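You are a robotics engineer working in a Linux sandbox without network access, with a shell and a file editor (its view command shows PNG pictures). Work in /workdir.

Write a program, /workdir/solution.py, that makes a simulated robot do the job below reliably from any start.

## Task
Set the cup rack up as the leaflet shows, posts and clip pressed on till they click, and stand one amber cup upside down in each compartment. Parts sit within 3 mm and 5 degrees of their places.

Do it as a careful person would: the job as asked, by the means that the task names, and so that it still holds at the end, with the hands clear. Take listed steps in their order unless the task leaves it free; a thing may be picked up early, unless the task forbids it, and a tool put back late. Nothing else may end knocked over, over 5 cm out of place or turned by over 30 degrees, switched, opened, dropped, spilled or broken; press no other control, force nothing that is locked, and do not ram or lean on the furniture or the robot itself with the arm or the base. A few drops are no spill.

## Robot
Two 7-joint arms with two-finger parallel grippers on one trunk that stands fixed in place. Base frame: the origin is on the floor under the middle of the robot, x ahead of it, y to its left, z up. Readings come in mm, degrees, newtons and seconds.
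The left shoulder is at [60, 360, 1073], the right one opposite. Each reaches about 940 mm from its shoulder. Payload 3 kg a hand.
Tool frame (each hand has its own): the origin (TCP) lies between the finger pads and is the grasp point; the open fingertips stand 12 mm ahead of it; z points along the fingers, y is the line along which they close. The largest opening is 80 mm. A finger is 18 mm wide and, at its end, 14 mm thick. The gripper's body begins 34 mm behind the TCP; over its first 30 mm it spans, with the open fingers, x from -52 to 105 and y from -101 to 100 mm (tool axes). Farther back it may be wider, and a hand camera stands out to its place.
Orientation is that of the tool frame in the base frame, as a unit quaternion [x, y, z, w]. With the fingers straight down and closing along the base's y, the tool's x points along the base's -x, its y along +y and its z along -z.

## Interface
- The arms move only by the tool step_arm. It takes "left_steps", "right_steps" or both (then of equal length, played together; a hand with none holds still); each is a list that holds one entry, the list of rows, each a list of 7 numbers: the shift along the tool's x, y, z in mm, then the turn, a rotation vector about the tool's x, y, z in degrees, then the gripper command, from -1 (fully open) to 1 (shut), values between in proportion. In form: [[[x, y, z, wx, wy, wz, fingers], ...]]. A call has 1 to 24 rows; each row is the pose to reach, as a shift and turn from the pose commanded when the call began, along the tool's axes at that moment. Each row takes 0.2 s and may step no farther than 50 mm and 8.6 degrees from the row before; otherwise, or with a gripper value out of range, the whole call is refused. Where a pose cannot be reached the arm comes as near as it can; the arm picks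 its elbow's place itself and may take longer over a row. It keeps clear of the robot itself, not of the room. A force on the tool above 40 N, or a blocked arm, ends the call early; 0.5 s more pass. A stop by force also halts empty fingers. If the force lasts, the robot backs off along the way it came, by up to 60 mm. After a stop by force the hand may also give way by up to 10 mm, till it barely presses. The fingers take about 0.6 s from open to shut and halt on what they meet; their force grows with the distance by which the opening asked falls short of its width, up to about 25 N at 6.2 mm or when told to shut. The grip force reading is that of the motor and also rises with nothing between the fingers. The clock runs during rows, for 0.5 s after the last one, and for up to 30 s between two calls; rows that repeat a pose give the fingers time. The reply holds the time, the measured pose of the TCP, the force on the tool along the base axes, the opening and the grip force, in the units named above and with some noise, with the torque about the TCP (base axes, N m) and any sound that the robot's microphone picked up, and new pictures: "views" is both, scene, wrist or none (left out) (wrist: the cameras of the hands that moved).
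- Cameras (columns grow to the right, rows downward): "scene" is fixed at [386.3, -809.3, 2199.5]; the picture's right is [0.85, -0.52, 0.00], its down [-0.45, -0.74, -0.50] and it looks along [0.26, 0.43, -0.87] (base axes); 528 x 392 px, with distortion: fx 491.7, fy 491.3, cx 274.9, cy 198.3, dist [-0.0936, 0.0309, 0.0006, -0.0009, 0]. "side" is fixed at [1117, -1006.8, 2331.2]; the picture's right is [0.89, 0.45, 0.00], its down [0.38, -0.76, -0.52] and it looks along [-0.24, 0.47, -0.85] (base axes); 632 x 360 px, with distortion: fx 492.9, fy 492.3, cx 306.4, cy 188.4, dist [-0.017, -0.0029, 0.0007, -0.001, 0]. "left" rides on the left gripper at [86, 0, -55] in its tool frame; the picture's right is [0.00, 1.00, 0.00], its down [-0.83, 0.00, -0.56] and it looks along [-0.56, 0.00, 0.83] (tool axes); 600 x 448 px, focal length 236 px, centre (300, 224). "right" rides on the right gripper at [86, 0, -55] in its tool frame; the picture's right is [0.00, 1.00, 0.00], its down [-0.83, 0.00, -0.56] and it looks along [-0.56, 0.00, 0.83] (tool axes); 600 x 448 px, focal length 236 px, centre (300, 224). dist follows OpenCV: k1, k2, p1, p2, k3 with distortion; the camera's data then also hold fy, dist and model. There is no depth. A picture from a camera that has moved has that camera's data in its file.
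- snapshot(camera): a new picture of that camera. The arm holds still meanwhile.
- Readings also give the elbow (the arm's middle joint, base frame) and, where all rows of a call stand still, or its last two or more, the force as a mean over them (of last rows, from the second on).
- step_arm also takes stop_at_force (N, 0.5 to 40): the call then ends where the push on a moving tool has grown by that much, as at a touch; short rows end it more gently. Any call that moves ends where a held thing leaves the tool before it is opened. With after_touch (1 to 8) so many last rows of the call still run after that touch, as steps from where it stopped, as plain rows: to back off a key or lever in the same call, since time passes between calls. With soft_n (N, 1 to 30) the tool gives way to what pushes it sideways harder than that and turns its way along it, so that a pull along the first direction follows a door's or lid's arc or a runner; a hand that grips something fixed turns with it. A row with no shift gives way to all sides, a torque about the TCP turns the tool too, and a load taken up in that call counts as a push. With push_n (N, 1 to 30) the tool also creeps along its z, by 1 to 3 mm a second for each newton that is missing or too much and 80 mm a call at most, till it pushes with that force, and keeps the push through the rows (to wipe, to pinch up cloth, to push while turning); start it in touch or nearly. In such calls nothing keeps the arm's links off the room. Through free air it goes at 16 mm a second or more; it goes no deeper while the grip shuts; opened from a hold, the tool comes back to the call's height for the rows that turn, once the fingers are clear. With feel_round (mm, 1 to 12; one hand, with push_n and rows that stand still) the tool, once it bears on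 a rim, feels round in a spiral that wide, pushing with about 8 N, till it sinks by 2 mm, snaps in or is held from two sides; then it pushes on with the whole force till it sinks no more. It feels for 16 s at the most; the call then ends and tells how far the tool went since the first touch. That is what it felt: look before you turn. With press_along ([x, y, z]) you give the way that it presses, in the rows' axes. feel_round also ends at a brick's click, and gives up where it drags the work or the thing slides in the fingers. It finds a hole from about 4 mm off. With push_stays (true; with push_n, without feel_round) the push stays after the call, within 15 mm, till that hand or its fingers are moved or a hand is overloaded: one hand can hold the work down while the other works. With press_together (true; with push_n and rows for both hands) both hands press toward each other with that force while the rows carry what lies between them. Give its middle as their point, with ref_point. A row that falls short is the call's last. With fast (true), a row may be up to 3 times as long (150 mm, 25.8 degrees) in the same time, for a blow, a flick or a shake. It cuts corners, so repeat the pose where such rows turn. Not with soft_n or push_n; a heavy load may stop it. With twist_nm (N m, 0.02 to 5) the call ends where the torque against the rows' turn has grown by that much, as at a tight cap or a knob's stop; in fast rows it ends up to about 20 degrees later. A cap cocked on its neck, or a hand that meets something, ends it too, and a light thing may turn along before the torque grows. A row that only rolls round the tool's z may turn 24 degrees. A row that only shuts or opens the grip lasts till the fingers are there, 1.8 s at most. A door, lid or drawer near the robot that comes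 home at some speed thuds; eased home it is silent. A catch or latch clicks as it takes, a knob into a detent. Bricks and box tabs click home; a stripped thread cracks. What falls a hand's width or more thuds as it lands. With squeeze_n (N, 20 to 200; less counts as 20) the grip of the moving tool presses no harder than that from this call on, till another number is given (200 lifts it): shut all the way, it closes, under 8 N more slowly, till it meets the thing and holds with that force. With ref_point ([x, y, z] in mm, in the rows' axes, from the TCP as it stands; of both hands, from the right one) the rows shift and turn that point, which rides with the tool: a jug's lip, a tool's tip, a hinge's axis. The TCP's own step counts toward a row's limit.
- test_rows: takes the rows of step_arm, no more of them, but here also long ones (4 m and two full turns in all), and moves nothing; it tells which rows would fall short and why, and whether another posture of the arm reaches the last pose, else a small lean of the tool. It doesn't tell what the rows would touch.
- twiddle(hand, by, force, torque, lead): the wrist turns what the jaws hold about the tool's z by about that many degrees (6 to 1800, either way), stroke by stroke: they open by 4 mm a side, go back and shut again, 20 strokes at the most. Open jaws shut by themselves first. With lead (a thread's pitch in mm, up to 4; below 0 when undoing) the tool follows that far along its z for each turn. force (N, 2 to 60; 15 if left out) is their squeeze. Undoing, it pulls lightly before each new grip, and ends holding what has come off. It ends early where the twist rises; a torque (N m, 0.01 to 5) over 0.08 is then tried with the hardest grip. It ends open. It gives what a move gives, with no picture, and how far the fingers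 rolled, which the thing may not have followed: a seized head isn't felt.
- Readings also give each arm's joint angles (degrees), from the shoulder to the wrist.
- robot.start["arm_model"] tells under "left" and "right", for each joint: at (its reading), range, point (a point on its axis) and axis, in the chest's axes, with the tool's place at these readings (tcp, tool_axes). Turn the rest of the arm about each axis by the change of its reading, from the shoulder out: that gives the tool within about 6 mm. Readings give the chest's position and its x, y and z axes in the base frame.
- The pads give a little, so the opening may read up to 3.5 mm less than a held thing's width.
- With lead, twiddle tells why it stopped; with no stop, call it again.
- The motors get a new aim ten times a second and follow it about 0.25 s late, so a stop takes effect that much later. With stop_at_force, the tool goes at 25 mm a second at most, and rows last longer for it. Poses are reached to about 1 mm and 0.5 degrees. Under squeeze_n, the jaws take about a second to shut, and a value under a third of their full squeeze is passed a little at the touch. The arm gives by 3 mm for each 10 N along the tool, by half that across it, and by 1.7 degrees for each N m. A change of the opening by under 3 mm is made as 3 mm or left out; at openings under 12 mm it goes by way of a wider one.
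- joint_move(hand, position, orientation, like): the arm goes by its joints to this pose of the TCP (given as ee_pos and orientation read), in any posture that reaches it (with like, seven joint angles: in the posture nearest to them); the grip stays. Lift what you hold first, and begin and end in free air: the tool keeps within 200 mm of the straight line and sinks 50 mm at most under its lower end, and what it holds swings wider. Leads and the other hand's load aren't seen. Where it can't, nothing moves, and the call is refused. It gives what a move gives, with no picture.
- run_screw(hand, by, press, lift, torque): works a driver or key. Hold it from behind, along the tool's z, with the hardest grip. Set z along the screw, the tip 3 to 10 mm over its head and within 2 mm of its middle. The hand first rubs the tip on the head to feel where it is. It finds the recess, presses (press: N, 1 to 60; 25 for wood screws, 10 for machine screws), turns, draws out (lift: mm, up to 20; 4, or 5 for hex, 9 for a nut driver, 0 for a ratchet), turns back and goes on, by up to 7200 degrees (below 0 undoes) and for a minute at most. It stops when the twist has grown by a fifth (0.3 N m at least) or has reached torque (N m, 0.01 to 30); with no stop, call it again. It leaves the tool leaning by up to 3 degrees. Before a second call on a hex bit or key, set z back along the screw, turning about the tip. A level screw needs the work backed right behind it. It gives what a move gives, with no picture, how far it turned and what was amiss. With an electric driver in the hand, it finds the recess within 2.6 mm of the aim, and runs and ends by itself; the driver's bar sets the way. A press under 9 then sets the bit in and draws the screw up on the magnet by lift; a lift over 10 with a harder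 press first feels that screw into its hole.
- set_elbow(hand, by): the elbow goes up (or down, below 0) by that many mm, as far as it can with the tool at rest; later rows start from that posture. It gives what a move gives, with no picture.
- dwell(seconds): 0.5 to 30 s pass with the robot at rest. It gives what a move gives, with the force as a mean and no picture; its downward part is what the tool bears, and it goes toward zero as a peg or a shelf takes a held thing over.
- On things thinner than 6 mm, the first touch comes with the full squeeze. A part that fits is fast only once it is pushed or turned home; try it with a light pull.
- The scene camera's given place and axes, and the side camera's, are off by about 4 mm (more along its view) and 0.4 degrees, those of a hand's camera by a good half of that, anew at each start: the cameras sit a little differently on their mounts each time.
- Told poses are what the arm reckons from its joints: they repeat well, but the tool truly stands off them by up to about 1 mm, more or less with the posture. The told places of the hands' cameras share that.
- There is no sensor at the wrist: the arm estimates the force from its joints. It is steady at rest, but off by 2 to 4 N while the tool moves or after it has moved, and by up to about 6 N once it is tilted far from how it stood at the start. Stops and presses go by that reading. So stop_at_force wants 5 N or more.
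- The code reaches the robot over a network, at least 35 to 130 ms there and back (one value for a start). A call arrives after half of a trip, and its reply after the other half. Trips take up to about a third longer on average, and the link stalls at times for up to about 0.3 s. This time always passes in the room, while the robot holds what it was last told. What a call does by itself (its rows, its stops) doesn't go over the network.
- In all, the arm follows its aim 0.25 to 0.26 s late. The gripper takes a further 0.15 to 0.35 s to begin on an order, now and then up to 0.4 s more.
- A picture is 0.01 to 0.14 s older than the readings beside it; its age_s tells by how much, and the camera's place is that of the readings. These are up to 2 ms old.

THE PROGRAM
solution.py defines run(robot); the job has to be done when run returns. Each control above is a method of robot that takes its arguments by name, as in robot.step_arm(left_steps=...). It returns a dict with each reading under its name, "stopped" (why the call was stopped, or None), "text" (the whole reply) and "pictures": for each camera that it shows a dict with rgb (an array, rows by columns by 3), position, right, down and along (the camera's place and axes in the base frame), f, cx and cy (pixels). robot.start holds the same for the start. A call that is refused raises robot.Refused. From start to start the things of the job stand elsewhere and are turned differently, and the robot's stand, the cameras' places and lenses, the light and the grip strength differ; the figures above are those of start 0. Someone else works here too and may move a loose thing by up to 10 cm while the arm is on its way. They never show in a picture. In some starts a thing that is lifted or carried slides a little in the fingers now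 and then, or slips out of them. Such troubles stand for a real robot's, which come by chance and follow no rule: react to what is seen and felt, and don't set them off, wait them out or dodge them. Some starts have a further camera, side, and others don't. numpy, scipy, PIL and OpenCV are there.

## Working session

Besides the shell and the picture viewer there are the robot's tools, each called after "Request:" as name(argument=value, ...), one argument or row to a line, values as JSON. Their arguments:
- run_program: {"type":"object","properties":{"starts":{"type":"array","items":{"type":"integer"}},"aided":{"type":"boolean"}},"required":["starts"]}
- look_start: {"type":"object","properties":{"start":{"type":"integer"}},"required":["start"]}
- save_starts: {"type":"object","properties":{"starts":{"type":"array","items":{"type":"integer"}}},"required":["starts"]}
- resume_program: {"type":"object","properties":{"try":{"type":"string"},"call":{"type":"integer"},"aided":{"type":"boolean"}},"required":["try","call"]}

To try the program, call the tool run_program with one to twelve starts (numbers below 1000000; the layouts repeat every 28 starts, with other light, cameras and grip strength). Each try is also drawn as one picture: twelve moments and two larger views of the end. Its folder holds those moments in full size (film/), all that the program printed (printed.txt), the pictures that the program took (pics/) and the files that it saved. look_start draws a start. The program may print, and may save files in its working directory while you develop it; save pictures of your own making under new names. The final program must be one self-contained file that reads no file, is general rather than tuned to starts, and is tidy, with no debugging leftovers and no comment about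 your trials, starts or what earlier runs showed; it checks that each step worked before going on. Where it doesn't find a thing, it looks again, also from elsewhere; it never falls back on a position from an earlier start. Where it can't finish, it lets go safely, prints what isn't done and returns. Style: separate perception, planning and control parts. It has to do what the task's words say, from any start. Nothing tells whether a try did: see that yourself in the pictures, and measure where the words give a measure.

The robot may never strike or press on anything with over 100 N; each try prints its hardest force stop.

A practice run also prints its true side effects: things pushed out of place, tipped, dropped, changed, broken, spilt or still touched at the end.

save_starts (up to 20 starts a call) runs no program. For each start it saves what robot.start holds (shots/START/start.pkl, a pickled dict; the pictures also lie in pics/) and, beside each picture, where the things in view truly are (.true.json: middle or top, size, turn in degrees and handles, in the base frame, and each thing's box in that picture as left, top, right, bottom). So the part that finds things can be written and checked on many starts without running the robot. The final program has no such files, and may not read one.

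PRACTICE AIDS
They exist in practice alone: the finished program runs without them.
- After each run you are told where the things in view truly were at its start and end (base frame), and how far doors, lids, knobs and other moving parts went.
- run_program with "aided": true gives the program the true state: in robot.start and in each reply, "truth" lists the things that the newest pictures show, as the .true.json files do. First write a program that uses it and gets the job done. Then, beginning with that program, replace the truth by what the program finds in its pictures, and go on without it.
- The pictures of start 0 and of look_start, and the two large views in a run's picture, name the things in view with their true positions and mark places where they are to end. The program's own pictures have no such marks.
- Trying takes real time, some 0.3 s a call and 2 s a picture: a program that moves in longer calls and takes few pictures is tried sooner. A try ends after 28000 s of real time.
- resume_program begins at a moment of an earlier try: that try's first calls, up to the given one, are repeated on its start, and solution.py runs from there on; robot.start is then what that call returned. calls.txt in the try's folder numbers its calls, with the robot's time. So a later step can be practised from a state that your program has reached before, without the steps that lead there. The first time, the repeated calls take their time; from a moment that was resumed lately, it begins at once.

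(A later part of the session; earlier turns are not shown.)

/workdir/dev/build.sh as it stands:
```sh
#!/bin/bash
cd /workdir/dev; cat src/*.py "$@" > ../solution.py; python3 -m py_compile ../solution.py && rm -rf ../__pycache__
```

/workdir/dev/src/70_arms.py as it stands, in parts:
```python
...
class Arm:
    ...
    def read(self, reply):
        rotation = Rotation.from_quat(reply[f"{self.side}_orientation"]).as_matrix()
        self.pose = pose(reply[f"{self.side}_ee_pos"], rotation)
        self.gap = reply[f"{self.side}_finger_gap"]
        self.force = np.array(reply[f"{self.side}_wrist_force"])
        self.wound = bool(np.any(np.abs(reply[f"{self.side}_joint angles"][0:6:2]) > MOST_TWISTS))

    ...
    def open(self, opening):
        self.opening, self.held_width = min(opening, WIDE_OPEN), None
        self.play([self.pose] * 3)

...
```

```bash
cd /workdir/dev && cat > lt.sh <<'E'
#!/bin/bash
# lt.sh RUN START BEFORE AFTER [WIDTH] [NTH]: condensed log round the nth slip
grep -vE "look . |overviews/stand_by|stand_by/go|/park|plan none|ok cup|^TEXT" ../runs/0$1_start$2/log.txt | sed -E 's/ +/ /g; s/\[ /[/g; s/ \]/]/g; s/ d \[[^]]*\]//; s/ w[0-9]+ / /' | cut -c1-${5:-170} > /tmp/lt.txt
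n=$(grep -n "TROUBLE the load slipped" /tmp/lt.txt | sed -n "${6:-1}p" | cut -d: -f1)
sed -n "$((n-$3)),$((n+$4))p" /tmp/lt.txt
E
chmod +x lt.sh; ./lt.sh 20 92 8 50; echo ------; ./lt.sh 20 97 8 28
```

```text
#136 t268 take/go L [682.5 248.9 847.2] g 33.0 F [-1.2 2.1 0.7] j 4 32 5 
 ok tray [780. 181.3 740.3] -2.8 s 0.5 563 c 1.0 0.8
 ok post [683.4 247.9 748.2] -2.8 s 0.51 91 c 0.97 1.0
#138 t271 lower_fingers/feel L [683.7 247.9 798.7] g 33.0 F [1. 1.9 1.7] j 5 37 5 
#139 t273 grip/open L [683.6 247.8 798.6] g 17.0 F [1.2 1.4 0.9] j 5 37 4 
#140 t274 fetch/rise L [683.6 247.3 823.6] g 17.0 F [-2.1 0.5 0.5] j 5 34 4 
== near left post
#141 t276 attempt/go L [658.2 180.1 866.9] g 0.0 F [-1. 0.1 0.4] j 11 28 5 7 (left hand): the held thing left the tool
TROUBLE the load slipped in the left hand
== looking again
#142 t277 back_off/open L [658.1 179.9 866.7] g 0.0 F [-1.7 0.2 0.4] j 11 28 6 HEARD thud 
#143 t279 back_off/open L [658.1 179.9 866.7] g 11.9 F [-1.7 0.1 0.4] j 11 28 6 
#144 t280 back_off/rise L [658. 180.4 904.8] g 11.9 F [-1.3 1. 1.] j 10 24 6 
 ok rack [695.7 -123.7 740.1] -0.1 s 0.51 4421 c 0.84 0.97
 ok clip [674.2 83.8 748.2] -3.1 s 0.51 244 c 0.78 1.0
 NO post [675.3 148.8 748.3] -2.8 s 0.05 183 c 0.0 1.0
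 NO post [677.2 200. 748.4] -2.8 s 0.06 184 c 0.0 1.0
 NO post [682.2 248.3 748.3] -2.8 s 0.1 184 c 0.27 1.0
 ok tray [780.1 181.3 739.7] -2.9 s 0.46 1066 c 1.0 0.97
 ok post [686.2 298.5 747.8] -2.9 s 0.46 184 c 0.91 1.0
 ok clip [675.5 83.6 747.2] -2.9 s 0.26 247 c 0.7 1.0
 NO post [674.5 147.7 747.6] -2.9 s 0.06 182 c 0.0 1.0
 NO post [684.2 199.4 747.7] -2.9 s 0.04 183 c 0.0 1.0
 NO post [683.6 251.4 747.7] -2.9 s 0.02 182 c 0.0 1.0
 NO post [679.8 148.4 747.6] -2.9 s 0.02 86 c 0.0 1.0
 NO post [684.8 198.3 747.7] -2.9 s 0.08 89 c 0.13 1.0
 ok post [686.6 248.3 747.7] -2.9 s 0.3 52 c 0.53 0.83
 plan left cost 0.3 lean 0.37 roll -22.74 3.74 spare 166.37 165.6 cpu 0.01
#157 t309 take/go L [686.3 248.2 848.] g 33.0 F [-1.6 -1.1 -0.2] j 6 32 4 
 ok tray [780. 181.1 740.2] -2.7 s 0.48 553 c 0.99 0.79
 NO post [684. 247.7 748.1] -2.7 s 0.06 91 c 0.0 1.0
TROUBLE the post is not where it was
== looking again
#159 t312 back_off/rise L [686.8 247.7 904.9] g 33.0 F [-1. 0. 0.8] j 6 26 4 
 ok rack [695.2 -123.9 740.1] -0.1 s 0.48 4683 c 0.81 0.97
 ok clip [674.2 84.5 747.5] -3.1 s 0.45 228 c 0.7 1.0
 NO post [677.5 148.7 748.] -2.7 s 0.03 185 c 0.0 1.0
 NO post [682.7 197.6 748.1] -2.7 s 0.02 137 c 0.0 0.96
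 NO post [677.4 248.9 748.2] -2.7 s 0.1 93 c 0.36 1.0
 ok tray [780.4 181.1 740.] -2.6 s 0.46 1056 c 1.0 0.99
 ok post [685.8 298. 748.] -2.6 s 0.44 180 c 0.99 1.0
 ok clip [675.4 83.8 747.2] -2.8 s 0.35 246 c 0.68 1.0
 NO post [681.9 147.4 747.8] -2.6 s 0.03 183 c 0.0 1.0
 NO post [677.9 201. 747.9] -2.6 s 0.06 181 c 0.0 1.0
 NO post [686.3 245.9 748.] -2.6 s 0.03 182 c 0.0 1.0
 NO post [678.7 147.7 747.8] -2.6 s 0.0 0 c 0.0 0.0
 NO post [681. 197.7 747.9] -2.6 s 0.0 0 c 0.0 0.0
 NO post [683.3 247.6 748.] -2.6 s 0.0 0 c 0.0 0.0
 guesses post [161, 163, 165, 167, 169, 171]
 plan left cost 0.05 lean 0.25 roll 3.06 3.94 spare 174.0 165.01 cpu 0.0
#172 t342 take/go L [685.3 298.7 848.1] g 33.0 F [-1.2 1.2 0.] j 6 31 0 
 ok tray [780.5 181.1 739.9] -2.7 s 0.5 408 c 0.97 0.8
 ok post [686.8 298. 748.3] -2.7 s 0.53 91 c 1.0 1.0
#174 t345 lower_fingers/feel L [687. 297.4 797.3] g 33.0 F [-1. 0.4 1.1] j 7 37 -1 
#175 t347 grip/open L [686.8 297.4 798.6] g 17.0 F [-1.1 0.2 1.] j 7 37 -1 
#176 t349 fetch/rise L [686.9 297.7 823.3] g 17.0 F [-0.3 0.9 -0.7] j 7 34 -1 
== near left post
#177 t353 attempt/go L [590. 0.6 863.] g 17.0 F [-1.4 1.2 -0.2] j 26 31 8 
 ok rack [696.7 -122.8 740.4] 0.3 s 0.56 852 c 0.94 0.62
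------
 ok tray [792. 181.8 739.7] -3.2 s 0.57 371 c 1.0 0.79
 ok post [699.9 299.3 747.9] -3.2 s 0.51 88 c 1.0 1.0
#174 t336 lower_fingers/feel L [700.1 299.7 797.8] g 33.2 F [-0.1 -0.7 -0.3] j 11 37 -5 
#175 t338 grip/open L [700.1 299.6 797.8] g 18.0 F [-0.1 -0.7 -0.2] j 11 37 -5 
#176 t340 fetch/rise L [700. 299.6 822.4] g 18.0 F [-0.9 -1.2 -2.1] j 11 34 -5 
== near right post
#177 t344 attempt/go L [649.9 41.3 876.2] g 18.0 F [-0.3 0.1 -0.4] j 29 31 -1 
#178 t345 attempt/go L [621.5 -100.1 875.2] g 0.0 F [-0.6 -0.3 -0.2] j 37 40 2 7 (left hand): the held thing left the tool
TROUBLE the load slipped in the left hand
== looking again
#179 t346 back_off/open L [621.3 -100.5 875.3] g 0.0 F [-1.1 -0.8 -0.1] j 37 40 2 
#180 t348 back_off/open L [621.3 -100.5 875.3] g 12.1 F [-1.1 -0.9 0.] j 37 40 2 
#181 t349 back_off/rise L [621. -100.3 905.7] g 12.1 F [-0.6 -1.8 -0.4] j 37 37 2 
 ok rack [699.4 -124.7 741.6] -0.7 s 0.44 4711 c 0.97 0.94
 ok clip [688. 86.9 748.] -3.2 s 0.33 206 c 0.55 1.0
 NO post [689. 151.1 748.1] -3.2 s 0.02 161 c 0.0 1.0
 NO post [694.2 200.9 748.1] -3.2 s 0.03 144 c 0.0 1.0
 NO post [695.1 251.1 748.2] -3.2 s 0.02 77 c 0.0 0.83
 NO post [698.4 299.2 748.1] -3.2 s 0.0 92 c 0.0 1.0
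 ok tray [791.9 181.8 739.3] -3.2 s 0.51 893 c 1.0 0.99
 ok clip [687. 85.3 747.2] -3.0 s 0.29 245 c 0.83 1.0
 NO post [690.1 148.7 747.3] -3.2 s 0.03 183 c 0.0 1.0
 NO post [694.5 195.8 747.4] -3.2 s 0.02 183 c 0.0 1.0
 NO post [696.2 249.3 747.5] -3.2 s 0.02 182 c 0.0 1.0
 NO post [696.6 300.1 747.6] -3.2 s 0.01 180 c 0.0 1.0
 NO post [689.9 149.5 747.3] -3.2 s 0.0 0 c 0.0 0.0
 NO post [692.7 199.4 747.4] -3.2 s 0.0 0 c 0.0 0.0
 NO post [695.5 249.3 747.5] -3.2 s 0.0 0 c 0.0 0.0
 NO post [698.3 299.2 747.6] -3.2 s 0.0 0 c 0.0 0.0
 guesses post [184, 186, 188, 190, 192, 194] [607.9 -43.1 765.8] t65
 ok rack [697.4 -124.8 739.9] -0.8 s 0.45 1690 c 0.92 0.77
 ok rack [698.3 -124.9 739.3] -0.8 s 0.43 1724 c 0.94 0.84
 ok rack [699. -124.1 742.2] -0.7 s 0.38 1586 c 0.95 0.45
 ok rack [699.4 -125.3 741.6] -0.7 s 0.44 1982 c 0.96 0.84
 guesses post [196, 198, 201, 203] [610.2 -35.2 756.4] t88 [608. -26.9 767.6] t85
 ok post [611.3 -4.9 754.3] -2.2 s 0.31 113 c 0.98 1.0
 FOUND post [196, 198, 201, 203] [609.5 -34.8 753.8] t91 true
```

```bash
cd /workdir/runs && for d in 0*_start*; do [ -f $d/log.txt ] || continue; grep -q "DROP" $d/log.txt && dr=D || dr=-; grep -h "slipped\|left the" $d/printed.txt | sed "s/^/$d $dr /"; done | grep " - " | awk '{print $1,$3,$4,$5}' | tr '\n' ';'; echo; ls -d 0*_start* | cut -c1-3 | uniq -c | tr '\n' ' '; for d in 0*_start*; do grep -l DROP $d/log.txt 2>/dev/null; done | cut -c1-3 | uniq -c | tr '\n' ' '
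```

```text
011_start13 far left post:;011_start17 near left post:;011_start2 near left post:;016_start58 far left cup:;016_start58 middle middle cup:;016_start58 near left cup:;017_start42 far right cup:;017_start42 far right cup:;017_start42 middle right cup:;017_start42 middle right cup:;017_start68 near long divider:;017_start72 near right post:;017_start72 near middle cup:;020_start100 far left cup:;020_start100 middle middle cup:;020_start100 middle right cup:;020_start92 near left post:;020_start95 near middle cup:;020_start97 near right post:;020_start98 far long divider:;020_start99 near long divider:;020_start99 far right cup:;020_start99 middle middle cup:;020_start99 near right cup:;
      1 003       1 004       1 005       1 006       3 007       3 009       4 010      12 011       4 012       4 013       1 014       6 015      12 016      12 017       6 018       6 019      12 020       4 012       4 013       6 015       6 018       6 019 
```

```bash
cd /workdir/runs && python3 - <<'E'
import glob,re
for d in sorted(glob.glob('0*_start*')):
    try: L=open(d+'/log.txt').read().split('\n')
    except: continue
    cur=None
    for i,l in enumerate(L):
        if l.startswith('== '): cur=l[3:]
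        if l.startswith('TROUBLE') and 'slipped' in l and cur and ('post' in cur or 'clip' in cur):
            mv=[x for x in L[max(0,i-12):i] if x.startswith('#') and ' look ' not in x]
            pos=lambda x:re.search(r'\[[^]]*\]',x).group(0)
            gr=[x for x in L[:i] if 'grip/open' in x][-1]
            dr=any('DROP now' in x for x in L[i-3:i])
            f=next((x for x in L[i:] if 'FOUND '+cur.split()[-1] in x and 'none' not in x),'none')
            f=re.sub(r'\[\d+(, \d+)*\]','',f); 
            th=[x.split()[1] for x in L[i-1:i+9] if 'thud' in x]
            print(re.sub(' +',' ',f"{d} {'D' if dr else 'REAL'} {cur} grip{pos(gr)} {gr.split()[1]} at{pos(mv[-1])} {mv[-1].split()[1]} thud{th} {f.split('true')[0]}"), 'DONE' if 'is set up' in open(d+'/printed.txt').read() else 'fail')
E
```

```text
011_start13 REAL far left post grip[622. 203.3 800. ] t229 at[702. 113.1 865. ] t233 thud[] none fail
011_start17 REAL near left post grip[620.7 228.9 798.3] t254 at[605.9 119.5 866. ] t258 thud['t260'] none fail
011_start2 REAL near left post grip[618.3 254.2 799.8] t294 at[610.8 180.8 868.1] t297 thud[] none DONE
012_start28 D far right post grip[680.1 145.7 798.6] t190 at[736.5 -35.1 867. ] t196 thud[] none fail
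012_start28 D near left post grip[681.7 294.8 797.6] t338 at[668.6 251.3 865.5] t343 thud[] none fail
012_start29 D far left post grip[711.4 239.8 798.4] t284 at[756.1 116.1 867. ] t290 thud[] none fail
012_start29 D near left post grip[745.1 333.8 798.3] t501 at[715. 268.9 865. ] t506 thud[] none fail
012_start29 D clip grip[673.3 132.3 774.5] t912 at[633.5 20.8 895. ] t918 thud['t918'] none fail
013_start32 D near left post grip[684.8 295.3 799.7] t275 at[656.1 207.4 868.7] t280 thud[] FOUND post [580.3 206.6 752.3] t91  fail
015_start38 D near right post grip[669.8 291.1 798.8] t295 at[655.6 199.1 916.5] t302 thud['t302'] none fail
015_start39 REAL far left post grip[662.1 267.6 798.5] t365 at[662. 267.5 823.7] t367 thud[] none DONE
015_start39 D clip grip[679. 103.8 774.9] t476 at[660.7 60.2 894.6] t482 thud['t482'] none DONE
015_start41 D near left post grip[695.4 249.6 798.3] t275 at[621.9 76.5 866.6] t282 thud[] FOUND post [619.4 72.1 749.6] t90  fail
017_start72 REAL near right post grip[675.2 330.4 798.4] t294 at[673.5 322.9 910.1] t298 thud[] none DONE
018_start36 D far right post grip[676.1 149. 798.3] t366 at[739.6 -56.5 867. ] t373 thud[] FOUND post [672.1 -31.6 757. ] t91  fail
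018_start37 D near right post grip[650.4 294.4 799.4] t306 at[645. 247.5 916.2] t313 thud['t313'] none DONE
018_start40 D near left post grip[694.1 272.7 798.8] t386 at[643.6 141.3 865.6] t392 thud[] FOUND post [655.1 170.7 779.1] t0  fail
018_start41 D far right post grip[691.3 148.4 799.1] t214 at[746.8 -55.4 865.7] t221 thud[] FOUND post [764.7 -31.7 755.8] t90  fail
019_start40 D near left post grip[694.2 271.1 799.6] t394 at[644.2 141.4 865.9] t400 thud[] FOUND post [658.6 177.3 779.2] t0  DONE
019_start85 D near right post grip[742.9 333. 798.4] t602 at[693.6 149. 865.5] t608 thud[] FOUND post [763.2 159.8 757.7] t91  fail
019_start86 D far right post grip[681.8 158.2 800. ] t393 at[700.8 91.5 867.9] t399 thud[] FOUND post [715.3 162.5 758.1] t91  DONE
019_start86 REAL far right post grip[680.4 257.8 797.3] t520 at[680.3 258.1 822.8] t522 thud[] FOUND post [782.9 175.8 757.9] t92  DONE
019_start86 REAL clip grip[ 776.6 -334.8 832.5] t730 at[ 776.6 -334.9 857.8] t732 thud[] none DONE
019_start87 D far right post grip[668.7 160.2 797.1] t255 at[726.9 -18.1 865.3] t261 thud[] FOUND post [745.6 27.2 748.6] t91  DONE
019_start88 D clip grip[658. 129.8 774.6] t353 at[619.3 -2.2 894.5] t359 thud['t359'] FOUND clip [659.6 57.9 747.4] t92  fail
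019_start89 D far right post grip[686.5 156.8 797.8] t205 at[704.1 91. 865.1] t210 thud[] FOUND post [703.7 103.5 758. ] t92  DONE
020_start92 REAL near left post grip[683.6 247.8 798.6] t273 at[658.2 180.1 866.9] t276 thud['t277'] none fail
020_start97 REAL near right post grip[700.1 299.6 797.8] t338 at[ 621.5 -100.1 875.2] t345 thud[] FOUND post [609.5 -34.8 753.8] t91  fail
```

View /workdir/runs/020_start97/film.png

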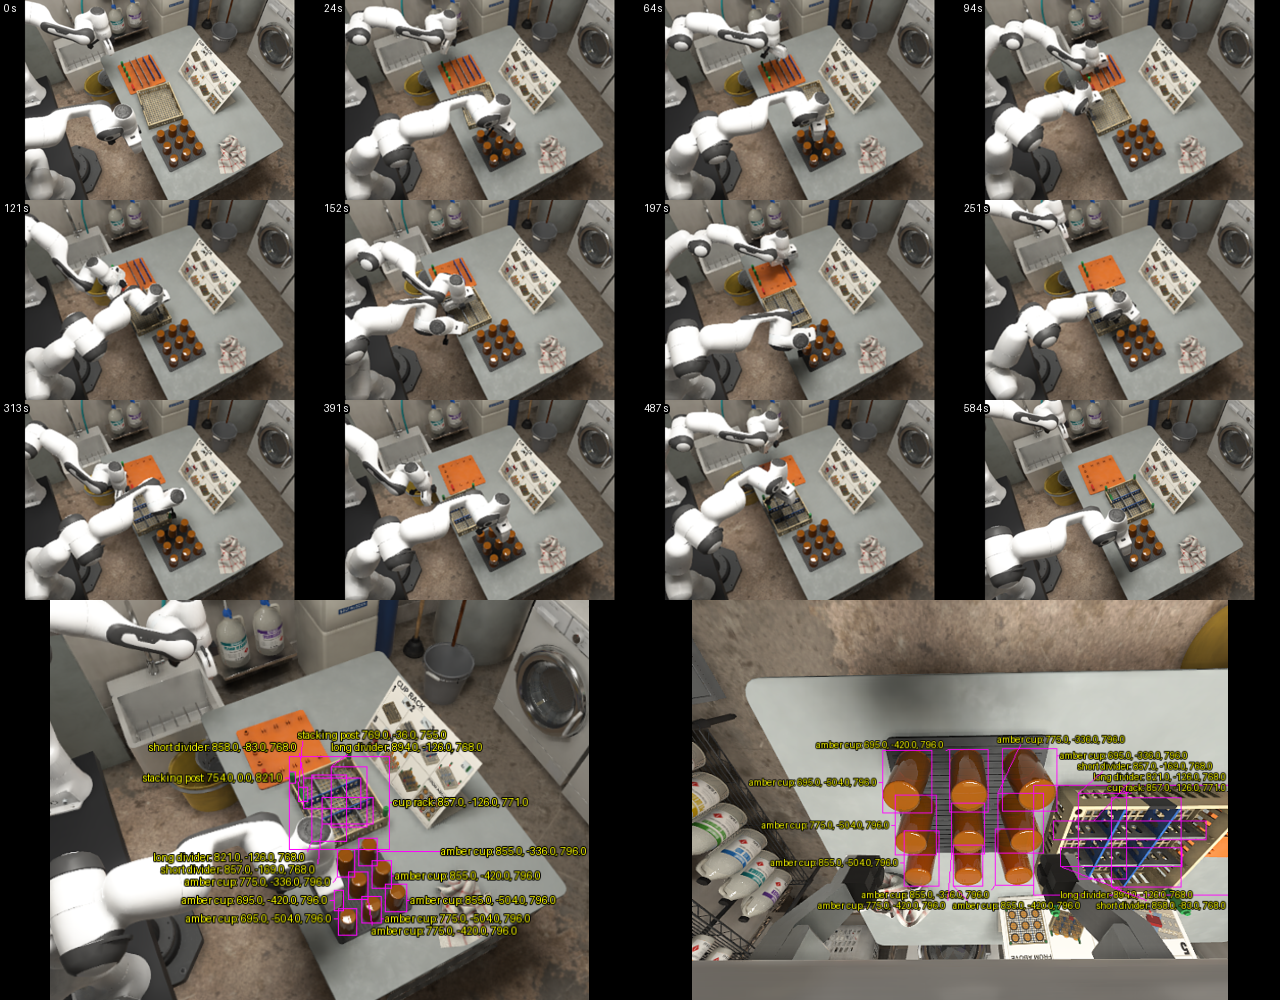

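```bash
cd /workdir/dev && ./build.sh && rm -rf old/src_021 && cp -r src old/src_021 && cp ../solution.py old/solution_021_clean.py && python3 -c "import ast;ast.parse(open('/workdir/solution.py').read())" && wc -l ../solution.py && md5sum ../solution.py && grep -nEi "truth|dbg|pickle|[^.]\bopen\(|debug|trial|TODO|sleep" ../solution.py; tail -5 ../solution.py; ls ../runs | tail -2
```

```text
2225 ../solution.py
eea900a7aaa324df3eefcce4e86e3edc  ../solution.py
1693:    def open(self, opening):
        print("Not done: " + "; ".join(left) if left else "The rack is set up and filled.")


def run(robot):
    Job(robot).work()
020_start98
020_start99
```

Request:
run_program(
  starts=[18,19,20,21,22,23,24,25,26,27],
)

```text
start 18: the program ran to its end; ended at 766 s after 393 calls; force stops 0; side effects: none; picture: runs/021_start18/film.png
truly, at the start (base frame, mm): cup rack middle [774.0, -124.0, 771.0], turned -89.0 degrees; long divider middle [749.0, 203.0, 770.0], turned -93.0 degrees; long divider middle [797.0, 200.0, 770.0], turned -93.0 degrees; short divider middle [845.0, 198.0, 770.0], turned -93.0 degrees; short divider middle [893.0, 195.0, 770.0], turned -93.0 degrees; amber cup middle [874.0, -356.0, 796.0], turned -99.0 degrees; amber cup middle [860.0, -439.0, 796.0], turned -99.0 degrees; amber cup middle [847.0, -522.0, 796.0], turned -99.0 degrees; amber cup middle [795.0, -344.0, 796.0], turned -99.0 degrees; amber cup middle [781.0, -426.0, 796.0], turned -99.0 degrees; amber cup middle [768.0, -509.0, 796.0], turned -99.0 degrees; amber cup middle [716.0, -331.0, 796.0], turned -99.0 degrees; amber cup middle [702.0, -414.0, 796.0], turned -99.0 degrees; amber cup middle [689.0, -496.0, 796.0], turned -99.0 degrees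; stacking post middle [693.0, 318.0, 778.0], turned -93.0 degrees; stacking post middle [691.0, 268.0, 778.0], turned -93.0 degrees
truly, at the end (base frame, mm): cup rack middle [773.0, -122.0, 771.0], turned -90.0 degrees; long divider middle [736.0, -122.0, 768.0], turned -90.0 degrees; long divider middle [809.0, -122.0, 768.0], turned -90.0 degrees; short divider middle [772.0, -165.0, 768.0], turned 180.0 degrees; short divider middle [773.0, -79.0, 768.0], turned 0.0 degrees; amber cup middle [700.0, -208.0, 792.0], turned -99.0 degrees; amber cup middle [701.0, -121.0, 792.0], turned -84.0 degrees; amber cup middle [700.0, -36.0, 792.0], turned -76.0 degrees; amber cup middle [846.0, -122.0, 792.0], turned -99.0 degrees; amber cup middle [772.0, -35.0, 792.0], turned -53.0 degrees; amber cup middle [772.0, -208.0, 792.0], turned -114.0 degrees; amber cup middle [847.0, -35.0, 792.0], turned -102.0 degrees; amber cup middle [846.0, -209.0, 792.0], turned -39.0 degrees; amber cup middle [772.0, -122.0, 792.0], turned -68.0 degrees; stacking post middle [667.0, -247.0, 821.0], turned -135.0 degrees; stacking post middle [668.0, 3.0, 821.0], turned -164.0 degrees
middle left cup: the load slipped in the right hand
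middle left cup: the cup is not where it was
near left cup: the load slipped in the right hand
The rack is set up and filled.

start 19: the program ran to its end; ended at 669 s after 335 calls; force stops 0; side effects: none; picture: runs/021_start19/film.png
truly, at the start (base frame, mm): cup rack middle [757.0, -122.0, 771.0], turned -86.0 degrees; long divider middle [737.0, 187.0, 770.0], turned -87.0 degrees; long divider middle [785.0, 189.0, 770.0], turned -87.0 degrees; short divider middle [833.0, 192.0, 770.0], turned -87.0 degrees; short divider middle [881.0, 194.0, 770.0], turned -87.0 degrees; amber cup middle [856.0, -332.0, 796.0], turned -90.0 degrees; amber cup middle [856.0, -416.0, 796.0], turned -90.0 degrees; amber cup middle [857.0, -500.0, 796.0], turned -90.0 degrees; amber cup middle [776.0, -332.0, 796.0], turned -90.0 degrees; amber cup middle [776.0, -416.0, 796.0], turned -90.0 degrees; amber cup middle [777.0, -500.0, 796.0], turned -90.0 degrees; amber cup middle [696.0, -332.0, 796.0], turned -90.0 degrees; amber cup middle [696.0, -416.0, 796.0], turned -90.0 degrees; amber cup middle [697.0, -500.0, 796.0], turned -90.0 degrees; stacking post middle [669.0, 296.0, 778.0], turned -87.0 degrees; stacking post middle [672.0, 246.0, 778.0], turned -87.0 degrees
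truly, at the end (base frame, mm): cup rack middle [755.0, -121.0, 771.0], turned -89.0 degrees; long divider middle [791.0, -121.0, 768.0], turned -89.0 degrees; long divider middle [718.0, -122.0, 768.0], turned -89.0 degrees; short divider middle [755.0, -164.0, 768.0], turned -179.0 degrees; short divider middle [754.0, -78.0, 768.0], turned 1.0 degrees; amber cup middle [680.0, -36.0, 792.0], turned -60.0 degrees; amber cup middle [682.0, -123.0, 792.0], turned -44.0 degrees; amber cup middle [682.0, -207.0, 792.0], turned -59.0 degrees; amber cup middle [828.0, -33.0, 792.0], turned -89.0 degrees; amber cup middle [829.0, -207.0, 792.0], turned -60.0 degrees; amber cup middle [755.0, -208.0, 792.0], turned -105.0 degrees; amber cup middle [828.0, -120.0, 792.0], turned -90.0 degrees; amber cup middle [754.0, -35.0, 792.0], turned -29.0 degrees; amber cup middle [755.0, -121.0, 792.0], turned -45.0 degrees; stacking post middle [651.0, -247.0, 821.0], turned -135.0 degrees; stacking post middle [648.0, 3.0, 821.0], turned -74.0 degrees
The rack is set up and filled.

start 20: the program ran to its end; ended at 748 s after 374 calls; force stops 0; side effects: none; picture: runs/021_start20/film.png
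truly, at the start (base frame, mm): cup rack middle [816.0, -117.0, 771.0], turned -88.0 degrees; long divider middle [730.0, 189.0, 770.0], turned -84.0 degrees; long divider middle [778.0, 194.0, 770.0], turned -84.0 degrees; short divider middle [826.0, 199.0, 770.0], turned -84.0 degrees; short divider middle [873.0, 204.0, 770.0], turned -84.0 degrees; amber cup middle [860.0, -335.0, 796.0], turned -94.0 degrees; amber cup middle [854.0, -419.0, 796.0], turned -94.0 degrees; amber cup middle [847.0, -503.0, 796.0], turned -94.0 degrees; amber cup middle [780.0, -329.0, 796.0], turned -94.0 degrees; amber cup middle [774.0, -413.0, 796.0], turned -94.0 degrees; amber cup middle [768.0, -497.0, 796.0], turned -94.0 degrees; amber cup middle [701.0, -323.0, 796.0], turned -94.0 degrees; amber cup middle [694.0, -407.0, 796.0], turned -94.0 degrees; amber cup middle [688.0, -491.0, 796.0], turned -94.0 degrees; stacking post middle [657.0, 294.0, 778.0], turned -84.0 degrees; stacking post middle [662.0, 245.0, 778.0], turned -84.0 degrees
truly, at the end (base frame, mm): cup rack middle [816.0, -123.0, 771.0], turned -90.0 degrees; long divider middle [852.0, -123.0, 768.0], turned -90.0 degrees; long divider middle [780.0, -122.0, 768.0], turned -90.0 degrees; short divider middle [816.0, -166.0, 768.0], turned 180.0 degrees; short divider middle [816.0, -80.0, 768.0], turned 0.0 degrees; amber cup middle [743.0, -36.0, 792.0], turned -71.0 degrees; amber cup middle [744.0, -123.0, 792.0], turned -49.0 degrees; amber cup middle [743.0, -210.0, 792.0], turned -64.0 degrees; amber cup middle [890.0, -37.0, 792.0], turned -94.0 degrees; amber cup middle [889.0, -209.0, 792.0], turned -35.0 degrees; amber cup middle [815.0, -210.0, 792.0], turned -109.0 degrees; amber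 cup middle [889.0, -123.0, 792.0], turned -95.0 degrees; amber cup middle [817.0, -36.0, 792.0], turned -95.0 degrees; amber cup middle [816.0, -123.0, 792.0], turned -68.0 degrees; stacking post middle [710.0, -248.0, 821.0], turned -134.0 degrees; stacking post middle [711.0, 2.0, 821.0], turned -74.0 degrees
middle middle cup: the load slipped in the right hand
near left cup: the load slipped in the right hand
The rack is set up and filled.

start 21: the program ran to its end; ended at 646 s after 337 calls; force stops 0; side effects: none; picture: runs/021_start21/film.png
truly, at the start (base frame, mm): cup rack middle [782.0, -129.0, 771.0], turned -92.0 degrees; long divider middle [760.0, 191.0, 770.0], turned -93.0 degrees; long divider middle [808.0, 188.0, 770.0], turned -93.0 degrees; short divider middle [856.0, 185.0, 770.0], turned -93.0 degrees; short divider middle [904.0, 183.0, 770.0], turned -93.0 degrees; amber cup middle [855.0, -336.0, 796.0], turned -90.0 degrees; amber cup middle [855.0, -420.0, 796.0], turned -90.0 degrees; amber cup middle [855.0, -504.0, 796.0], turned -90.0 degrees; amber cup middle [775.0, -336.0, 796.0], turned -90.0 degrees; amber cup middle [775.0, -420.0, 796.0], turned -90.0 degrees; amber cup middle [775.0, -504.0, 796.0], turned -90.0 degrees; amber cup middle [695.0, -336.0, 796.0], turned -90.0 degrees; amber cup middle [695.0, -420.0, 796.0], turned -90.0 degrees; amber cup middle [695.0, -504.0, 796.0], turned -90.0 degrees; stacking post middle [704.0, 306.0, 778.0], turned -93.0 degrees; stacking post middle [701.0, 256.0, 778.0], turned -93.0 degrees
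truly, at the end (base frame, mm): cup rack middle [780.0, -127.0, 771.0], turned -91.0 degrees; long divider middle [817.0, -127.0, 768.0], turned -91.0 degrees; long divider middle [744.0, -126.0, 768.0], turned -91.0 degrees; short divider middle [780.0, -170.0, 768.0], turned 179.0 degrees; short divider middle [781.0, -84.0, 768.0], turned -1.0 degrees; amber cup middle [709.0, -39.0, 792.0], turned -60.0 degrees; amber cup middle [709.0, -126.0, 792.0], turned -45.0 degrees; amber cup middle [707.0, -213.0, 792.0], turned -61.0 degrees; amber cup middle [855.0, -41.0, 792.0], turned -91.0 degrees; amber cup middle [853.0, -213.0, 792.0], turned -60.0 degrees; amber cup middle [780.0, -214.0, 792.0], turned -105.0 degrees; amber cup middle [854.0, -127.0, 792.0], turned -90.0 degrees; amber cup middle [781.0, -40.0, 792.0], turned -30.0 degrees; amber cup middle [781.0, -127.0, 792.0], turned -46.0 degrees; stacking post middle [674.0, -251.0, 821.0], turned -135.0 degrees; stacking post middle [677.0, -1.0, 821.0], turned -76.0 degrees
The rack is set up and filled.

start 22: the program ran to its end; ended at 700 s after 361 calls; force stops 0; side effects: none; picture: runs/021_start22/film.png
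truly, at the start (base frame, mm): cup rack middle [778.0, -117.0, 771.0], turned -92.0 degrees; long divider middle [741.0, 196.0, 770.0], turned -86.0 degrees; long divider middle [789.0, 199.0, 770.0], turned -86.0 degrees; short divider middle [837.0, 202.0, 770.0], turned -86.0 degrees; short divider middle [885.0, 205.0, 770.0], turned -86.0 degrees; amber cup middle [854.0, -334.0, 796.0], turned -91.0 degrees; amber cup middle [853.0, -418.0, 796.0], turned -91.0 degrees; amber cup middle [852.0, -502.0, 796.0], turned -91.0 degrees; amber cup middle [774.0, -333.0, 796.0], turned -91.0 degrees; amber cup middle [773.0, -417.0, 796.0], turned -91.0 degrees; amber cup middle [772.0, -501.0, 796.0], turned -91.0 degrees; amber cup middle [694.0, -332.0, 796.0], turned -91.0 degrees; amber cup middle [693.0, -416.0, 796.0], turned -91.0 degrees; amber cup middle [692.0, -500.0, 796.0], turned -91.0 degrees; stacking post middle [672.0, 304.0, 778.0], turned -86.0 degrees; stacking post middle [676.0, 254.0, 778.0], turned -86.0 degrees
truly, at the end (base frame, mm): cup rack middle [777.0, -122.0, 771.0], turned -90.0 degrees; long divider middle [740.0, -122.0, 768.0], turned -90.0 degrees; long divider middle [813.0, -122.0, 768.0], turned -90.0 degrees; short divider middle [777.0, -165.0, 768.0], turned -180.0 degrees; short divider middle [777.0, -79.0, 768.0], turned 0.0 degrees; amber cup middle [703.0, -36.0, 792.0], turned -60.0 degrees; amber cup middle [705.0, -123.0, 792.0], turned -45.0 degrees; amber cup middle [705.0, -209.0, 792.0], turned -60.0 degrees; amber cup middle [850.0, -36.0, 792.0], turned -111.0 degrees; amber cup middle [851.0, -208.0, 792.0], turned -31.0 degrees; amber cup middle [778.0, -209.0, 792.0], turned -105.0 degrees; amber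 cup middle [851.0, -122.0, 792.0], turned -91.0 degrees; amber cup middle [776.0, -36.0, 792.0], turned -30.0 degrees; amber cup middle [777.0, -122.0, 792.0], turned -45.0 degrees; stacking post middle [672.0, -248.0, 821.0], turned -134.0 degrees; stacking post middle [671.0, 2.0, 821.0], turned -74.0 degrees
far long divider: the load slipped in the left hand
The rack is set up and filled.

start 23: the program ran to its end; ended at 815 s after 382 calls; force stops 0; side effects: none; picture: runs/021_start23/film.png
truly, at the start (base frame, mm): cup rack middle [790.0, -115.0, 771.0], turned -86.0 degrees; long divider middle [730.0, 218.0, 770.0], turned -90.0 degrees; long divider middle [778.0, 218.0, 770.0], turned -90.0 degrees; short divider middle [826.0, 218.0, 770.0], turned -90.0 degrees; short divider middle [874.0, 217.0, 770.0], turned -90.0 degrees; amber cup middle [855.0, -336.0, 796.0], turned -90.0 degrees; amber cup middle [855.0, -420.0, 796.0], turned -90.0 degrees; amber cup middle [855.0, -504.0, 796.0], turned -90.0 degrees; amber cup middle [775.0, -336.0, 796.0], turned -90.0 degrees; amber cup middle [775.0, -420.0, 796.0], turned -90.0 degrees; amber cup middle [775.0, -504.0, 796.0], turned -90.0 degrees; amber cup middle [695.0, -336.0, 796.0], turned -90.0 degrees; amber cup middle [695.0, -420.0, 796.0], turned -90.0 degrees; amber cup middle [695.0, -504.0, 796.0], turned -90.0 degrees; stacking post middle [668.0, 330.0, 778.0], turned -90.0 degrees; stacking post middle [668.0, 280.0, 778.0], turned -90.0 degrees
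truly, at the end (base frame, mm): cup rack middle [787.0, -122.0, 771.0], turned -90.0 degrees; long divider middle [751.0, -122.0, 768.0], turned -90.0 degrees; long divider middle [824.0, -122.0, 768.0], turned -90.0 degrees; short divider middle [787.0, -166.0, 768.0], turned -180.0 degrees; short divider middle [788.0, -79.0, 768.0], turned 0.0 degrees; amber cup middle [855.0, -336.0, 796.0], turned -90.0 degrees; amber cup middle [855.0, -420.0, 796.0], turned -90.0 degrees; amber cup middle [855.0, -504.0, 796.0], turned -90.0 degrees; amber cup middle [775.0, -336.0, 796.0], turned -90.0 degrees; amber cup middle [775.0, -420.0, 796.0], turned -90.0 degrees; amber cup middle [775.0, -504.0, 796.0], turned -90.0 degrees; amber cup middle [695.0, -336.0, 796.0], turned -90.0 degrees; amber cup middle [695.0, -420.0, 796.0], turned -90.0 degrees; amber cup middle [695.0, -504.0, 796.0], turned -90.0 degrees; stacking post middle [682.0, 2.0, 821.0], turned -120.0 degrees; stacking post middle [810.0, 211.0, 757.0], turned -4.0 degrees
near left post: the load slipped in the left hand
near right post: no post is in sight and within reach
near right post: no post is in sight and within reach
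near right post: no post is in sight and within reach
near right post: no post is in sight and within reach
near right post: no post is in sight and within reach
near right post: no post is in sight and within reach
Not done: near right post; clip; far left cup; far middle cup; far right cup; middle left cup; middle middle cup; middle right cup; near left cup; near middle cup; near right cup

start 24: the program ran to its end; ended at 453 s after 203 calls; force stops 0; side effects: none; picture: runs/021_start24/film.png
truly, at the start (base frame, mm): cup rack middle [755.0, -126.0, 771.0], turned -93.0 degrees; long divider middle [751.0, 206.0, 770.0], turned -98.0 degrees; long divider middle [798.0, 199.0, 770.0], turned -98.0 degrees; short divider middle [846.0, 192.0, 770.0], turned -98.0 degrees; short divider middle [893.0, 185.0, 770.0], turned -98.0 degrees; amber cup middle [866.0, -342.0, 796.0], turned -95.0 degrees; amber cup middle [858.0, -425.0, 796.0], turned -95.0 degrees; amber cup middle [851.0, -509.0, 796.0], turned -95.0 degrees; amber cup middle [786.0, -334.0, 796.0], turned -95.0 degrees; amber cup middle [779.0, -418.0, 796.0], turned -95.0 degrees; amber cup middle [771.0, -502.0, 796.0], turned -95.0 degrees; amber cup middle [707.0, -327.0, 796.0], turned -95.0 degrees; amber cup middle [699.0, -411.0, 796.0], turned -95.0 degrees; amber cup middle [692.0, -495.0, 796.0], turned -95.0 degrees; stacking post middle [705.0, 325.0, 778.0], turned -98.0 degrees; stacking post middle [698.0, 276.0, 778.0], turned -98.0 degrees
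truly, at the end (base frame, mm): cup rack middle [754.0, -124.0, 771.0], turned -91.0 degrees; long divider middle [717.0, -123.0, 768.0], turned -91.0 degrees; long divider middle [790.0, -124.0, 768.0], turned -91.0 degrees; short divider middle [844.0, 120.0, 759.0], turned -87.0 degrees; short divider middle [753.0, -166.0, 768.0], turned -1.0 degrees; amber cup middle [866.0, -342.0, 796.0], turned -95.0 degrees; amber cup middle [858.0, -425.0, 796.0], turned -95.0 degrees; amber cup middle [851.0, -509.0, 796.0], turned -95.0 degrees; amber cup middle [786.0, -334.0, 796.0], turned -95.0 degrees; amber cup middle [779.0, -418.0, 796.0], turned -95.0 degrees; amber cup middle [771.0, -502.0, 796.0], turned -95.0 degrees; amber cup middle [707.0, -327.0, 796.0], turned -95.0 degrees; amber cup middle [699.0, -411.0, 796.0], turned -95.0 degrees; amber cup middle [692.0, -495.0, 796.0], turned -95.0 degrees; stacking post middle [705.0, 324.0, 778.0], turned -100.0 degrees; stacking post middle [698.0, 275.0, 778.0], turned -100.0 degrees
right short divider: the load slipped in the left hand
left short divider: no short divider is in sight and within reach
left short divider: no short divider is in sight and within reach
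left short divider: no short divider is in sight and within reach
left short divider: no short divider is in sight and within reach
left short divider: no short divider is in sight and within reach
left short divider: no short divider is in sight and within reach
Not done: left short divider; far right post; far left post; near left post; near right post; clip; far left cup; far middle cup; far right cup; middle left cup; middle middle cup; middle right cup; near left cup; near middle cup; near right cup

start 25: the program ran to its end; ended at 1101 s after 512 calls; force stops 0; side effects: none; picture: runs/021_start25/film.png
truly, at the start (base frame, mm): cup rack middle [818.0, -126.0, 771.0], turned -82.0 degrees; long divider middle [742.0, 209.0, 770.0], turned -98.0 degrees; long divider middle [789.0, 202.0, 770.0], turned -98.0 degrees; short divider middle [837.0, 196.0, 770.0], turned -98.0 degrees; short divider middle [884.0, 189.0, 770.0], turned -98.0 degrees; amber cup middle [855.0, -336.0, 796.0], turned -90.0 degrees; amber cup middle [855.0, -420.0, 796.0], turned -90.0 degrees; amber cup middle [855.0, -504.0, 796.0], turned -90.0 degrees; amber cup middle [775.0, -336.0, 796.0], turned -90.0 degrees; amber cup middle [775.0, -420.0, 796.0], turned -90.0 degrees; amber cup middle [775.0, -504.0, 796.0], turned -90.0 degrees; amber cup middle [695.0, -336.0, 796.0], turned -90.0 degrees; amber cup middle [695.0, -420.0, 796.0], turned -90.0 degrees; amber cup middle [695.0, -504.0, 796.0], turned -90.0 degrees; stacking post middle [696.0, 329.0, 778.0], turned -98.0 degrees; stacking post middle [689.0, 279.0, 778.0], turned -98.0 degrees
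truly, at the end (base frame, mm): cup rack middle [761.0, -115.0, 771.0], turned -90.0 degrees; long divider middle [725.0, -116.0, 768.0], turned -90.0 degrees; long divider middle [798.0, -115.0, 768.0], turned -90.0 degrees; short divider middle [761.0, -159.0, 768.0], turned -180.0 degrees; short divider middle [761.0, -73.0, 768.0], turned -179.0 degrees; amber cup middle [687.0, -29.0, 792.0], turned -60.0 degrees; amber cup middle [688.0, -116.0, 792.0], turned -45.0 degrees; amber cup middle [827.0, -276.0, 766.0], turned -90.0 degrees; amber cup middle [834.0, -28.0, 792.0], turned -90.0 degrees; amber cup middle [835.0, -200.0, 792.0], turned -30.0 degrees; amber cup middle [762.0, -202.0, 792.0], turned -105.0 degrees; amber cup middle [834.0, -115.0, 792.0], turned -90.0 degrees; amber cup middle [761.0, -29.0, 792.0], turned -30.0 degrees; amber cup middle [762.0, -116.0, 792.0], turned -45.0 degrees; stacking post middle [657.0, -241.0, 821.0], turned -148.0 degrees; stacking post middle [655.0, 9.0, 821.0], turned -165.0 degrees
drawing the rack near: the rack is not where it was
near long divider: the load slipped in the left hand
near right cup: the load slipped in the right hand
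near right cup: the load slipped in the right hand
near right cup: the fingers met something on their way down
near right cup: the fingers met something on their way down
near right cup: the fingers met something on their way down
near right cup: the fingers met something on their way down
Not done: near right cup

start 26: the program ran to its end; ended at 683 s after 353 calls; force stops 0; side effects: none; picture: runs/021_start26/film.png
truly, at the start (base frame, mm): cup rack middle [760.0, -134.0, 771.0], turned -92.0 degrees; long divider middle [763.0, 205.0, 770.0], turned -98.0 degrees; long divider middle [810.0, 198.0, 770.0], turned -98.0 degrees; short divider middle [858.0, 192.0, 770.0], turned -98.0 degrees; short divider middle [905.0, 185.0, 770.0], turned -98.0 degrees; amber cup middle [851.0, -338.0, 796.0], turned -89.0 degrees; amber cup middle [853.0, -422.0, 796.0], turned -89.0 degrees; amber cup middle [855.0, -506.0, 796.0], turned -89.0 degrees; amber cup middle [771.0, -340.0, 796.0], turned -89.0 degrees; amber cup middle [773.0, -424.0, 796.0], turned -89.0 degrees; amber cup middle [775.0, -508.0, 796.0], turned -89.0 degrees; amber cup middle [691.0, -341.0, 796.0], turned -89.0 degrees; amber cup middle [693.0, -425.0, 796.0], turned -89.0 degrees; amber cup middle [695.0, -509.0, 796.0], turned -89.0 degrees; stacking post middle [716.0, 324.0, 778.0], turned -98.0 degrees; stacking post middle [710.0, 274.0, 778.0], turned -98.0 degrees
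truly, at the end (base frame, mm): cup rack middle [758.0, -121.0, 771.0], turned -90.0 degrees; long divider middle [795.0, -121.0, 768.0], turned -90.0 degrees; long divider middle [722.0, -121.0, 768.0], turned -90.0 degrees; short divider middle [758.0, -165.0, 768.0], turned -180.0 degrees; short divider middle [758.0, -78.0, 768.0], turned -180.0 degrees; amber cup middle [686.0, -35.0, 792.0], turned -59.0 degrees; amber cup middle [686.0, -122.0, 792.0], turned -44.0 degrees; amber cup middle [685.0, -209.0, 792.0], turned -59.0 degrees; amber cup middle [832.0, -35.0, 792.0], turned -88.0 degrees; amber cup middle [833.0, -208.0, 792.0], turned -59.0 degrees; amber cup middle [758.0, -208.0, 792.0], turned -104.0 degrees; amber cup middle [833.0, -122.0, 792.0], turned -89.0 degrees; amber cup middle [759.0, -35.0, 792.0], turned -29.0 degrees; amber cup middle [758.0, -121.0, 792.0], turned -44.0 degrees; stacking post middle [653.0, -246.0, 821.0], turned -149.0 degrees; stacking post middle [653.0, 4.0, 821.0], turned -165.0 degrees
far long divider: the rack is not where it was
The rack is set up and filled.

start 27: the program ran to its end; ended at 657 s after 338 calls; force stops 0; side effects: none; picture: runs/021_start27/film.png
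truly, at the start (base frame, mm): cup rack middle [824.0, -120.0, 771.0], turned -91.0 degrees; long divider middle [769.0, 192.0, 770.0], turned -95.0 degrees; long divider middle [817.0, 188.0, 770.0], turned -95.0 degrees; short divider middle [864.0, 183.0, 770.0], turned -95.0 degrees; short divider middle [912.0, 179.0, 770.0], turned -95.0 degrees; amber cup middle [851.0, -336.0, 796.0], turned -88.0 degrees; amber cup middle [854.0, -420.0, 796.0], turned -88.0 degrees; amber cup middle [858.0, -504.0, 796.0], turned -88.0 degrees; amber cup middle [771.0, -339.0, 796.0], turned -88.0 degrees; amber cup middle [775.0, -423.0, 796.0], turned -88.0 degrees; amber cup middle [778.0, -507.0, 796.0], turned -88.0 degrees; amber cup middle [691.0, -342.0, 796.0], turned -88.0 degrees; amber cup middle [695.0, -426.0, 796.0], turned -88.0 degrees; amber cup middle [698.0, -510.0, 796.0], turned -88.0 degrees; stacking post middle [717.0, 309.0, 778.0], turned -95.0 degrees; stacking post middle [712.0, 259.0, 778.0], turned -95.0 degrees
truly, at the end (base frame, mm): cup rack middle [822.0, -124.0, 771.0], turned -90.0 degrees; long divider middle [786.0, -123.0, 768.0], turned -90.0 degrees; long divider middle [858.0, -124.0, 768.0], turned -90.0 degrees; short divider middle [822.0, -167.0, 768.0], turned 180.0 degrees; short divider middle [822.0, -81.0, 768.0], turned 0.0 degrees; amber cup middle [749.0, -36.0, 792.0], turned -74.0 degrees; amber cup middle [749.0, -123.0, 792.0], turned -43.0 degrees; amber cup middle [748.0, -209.0, 792.0], turned -58.0 degrees; amber cup middle [897.0, -37.0, 792.0], turned -88.0 degrees; amber cup middle [895.0, -211.0, 792.0], turned -88.0 degrees; amber cup middle [822.0, -211.0, 792.0], turned -103.0 degrees; amber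 cup middle [895.0, -125.0, 792.0], turned -88.0 degrees; amber cup middle [822.0, -37.0, 792.0], turned -28.0 degrees; amber cup middle [822.0, -124.0, 792.0], turned -43.0 degrees; stacking post middle [716.0, -248.0, 821.0], turned -136.0 degrees; stacking post middle [718.0, 2.0, 821.0], turned -165.0 degrees
The rack is set up and filled.
```

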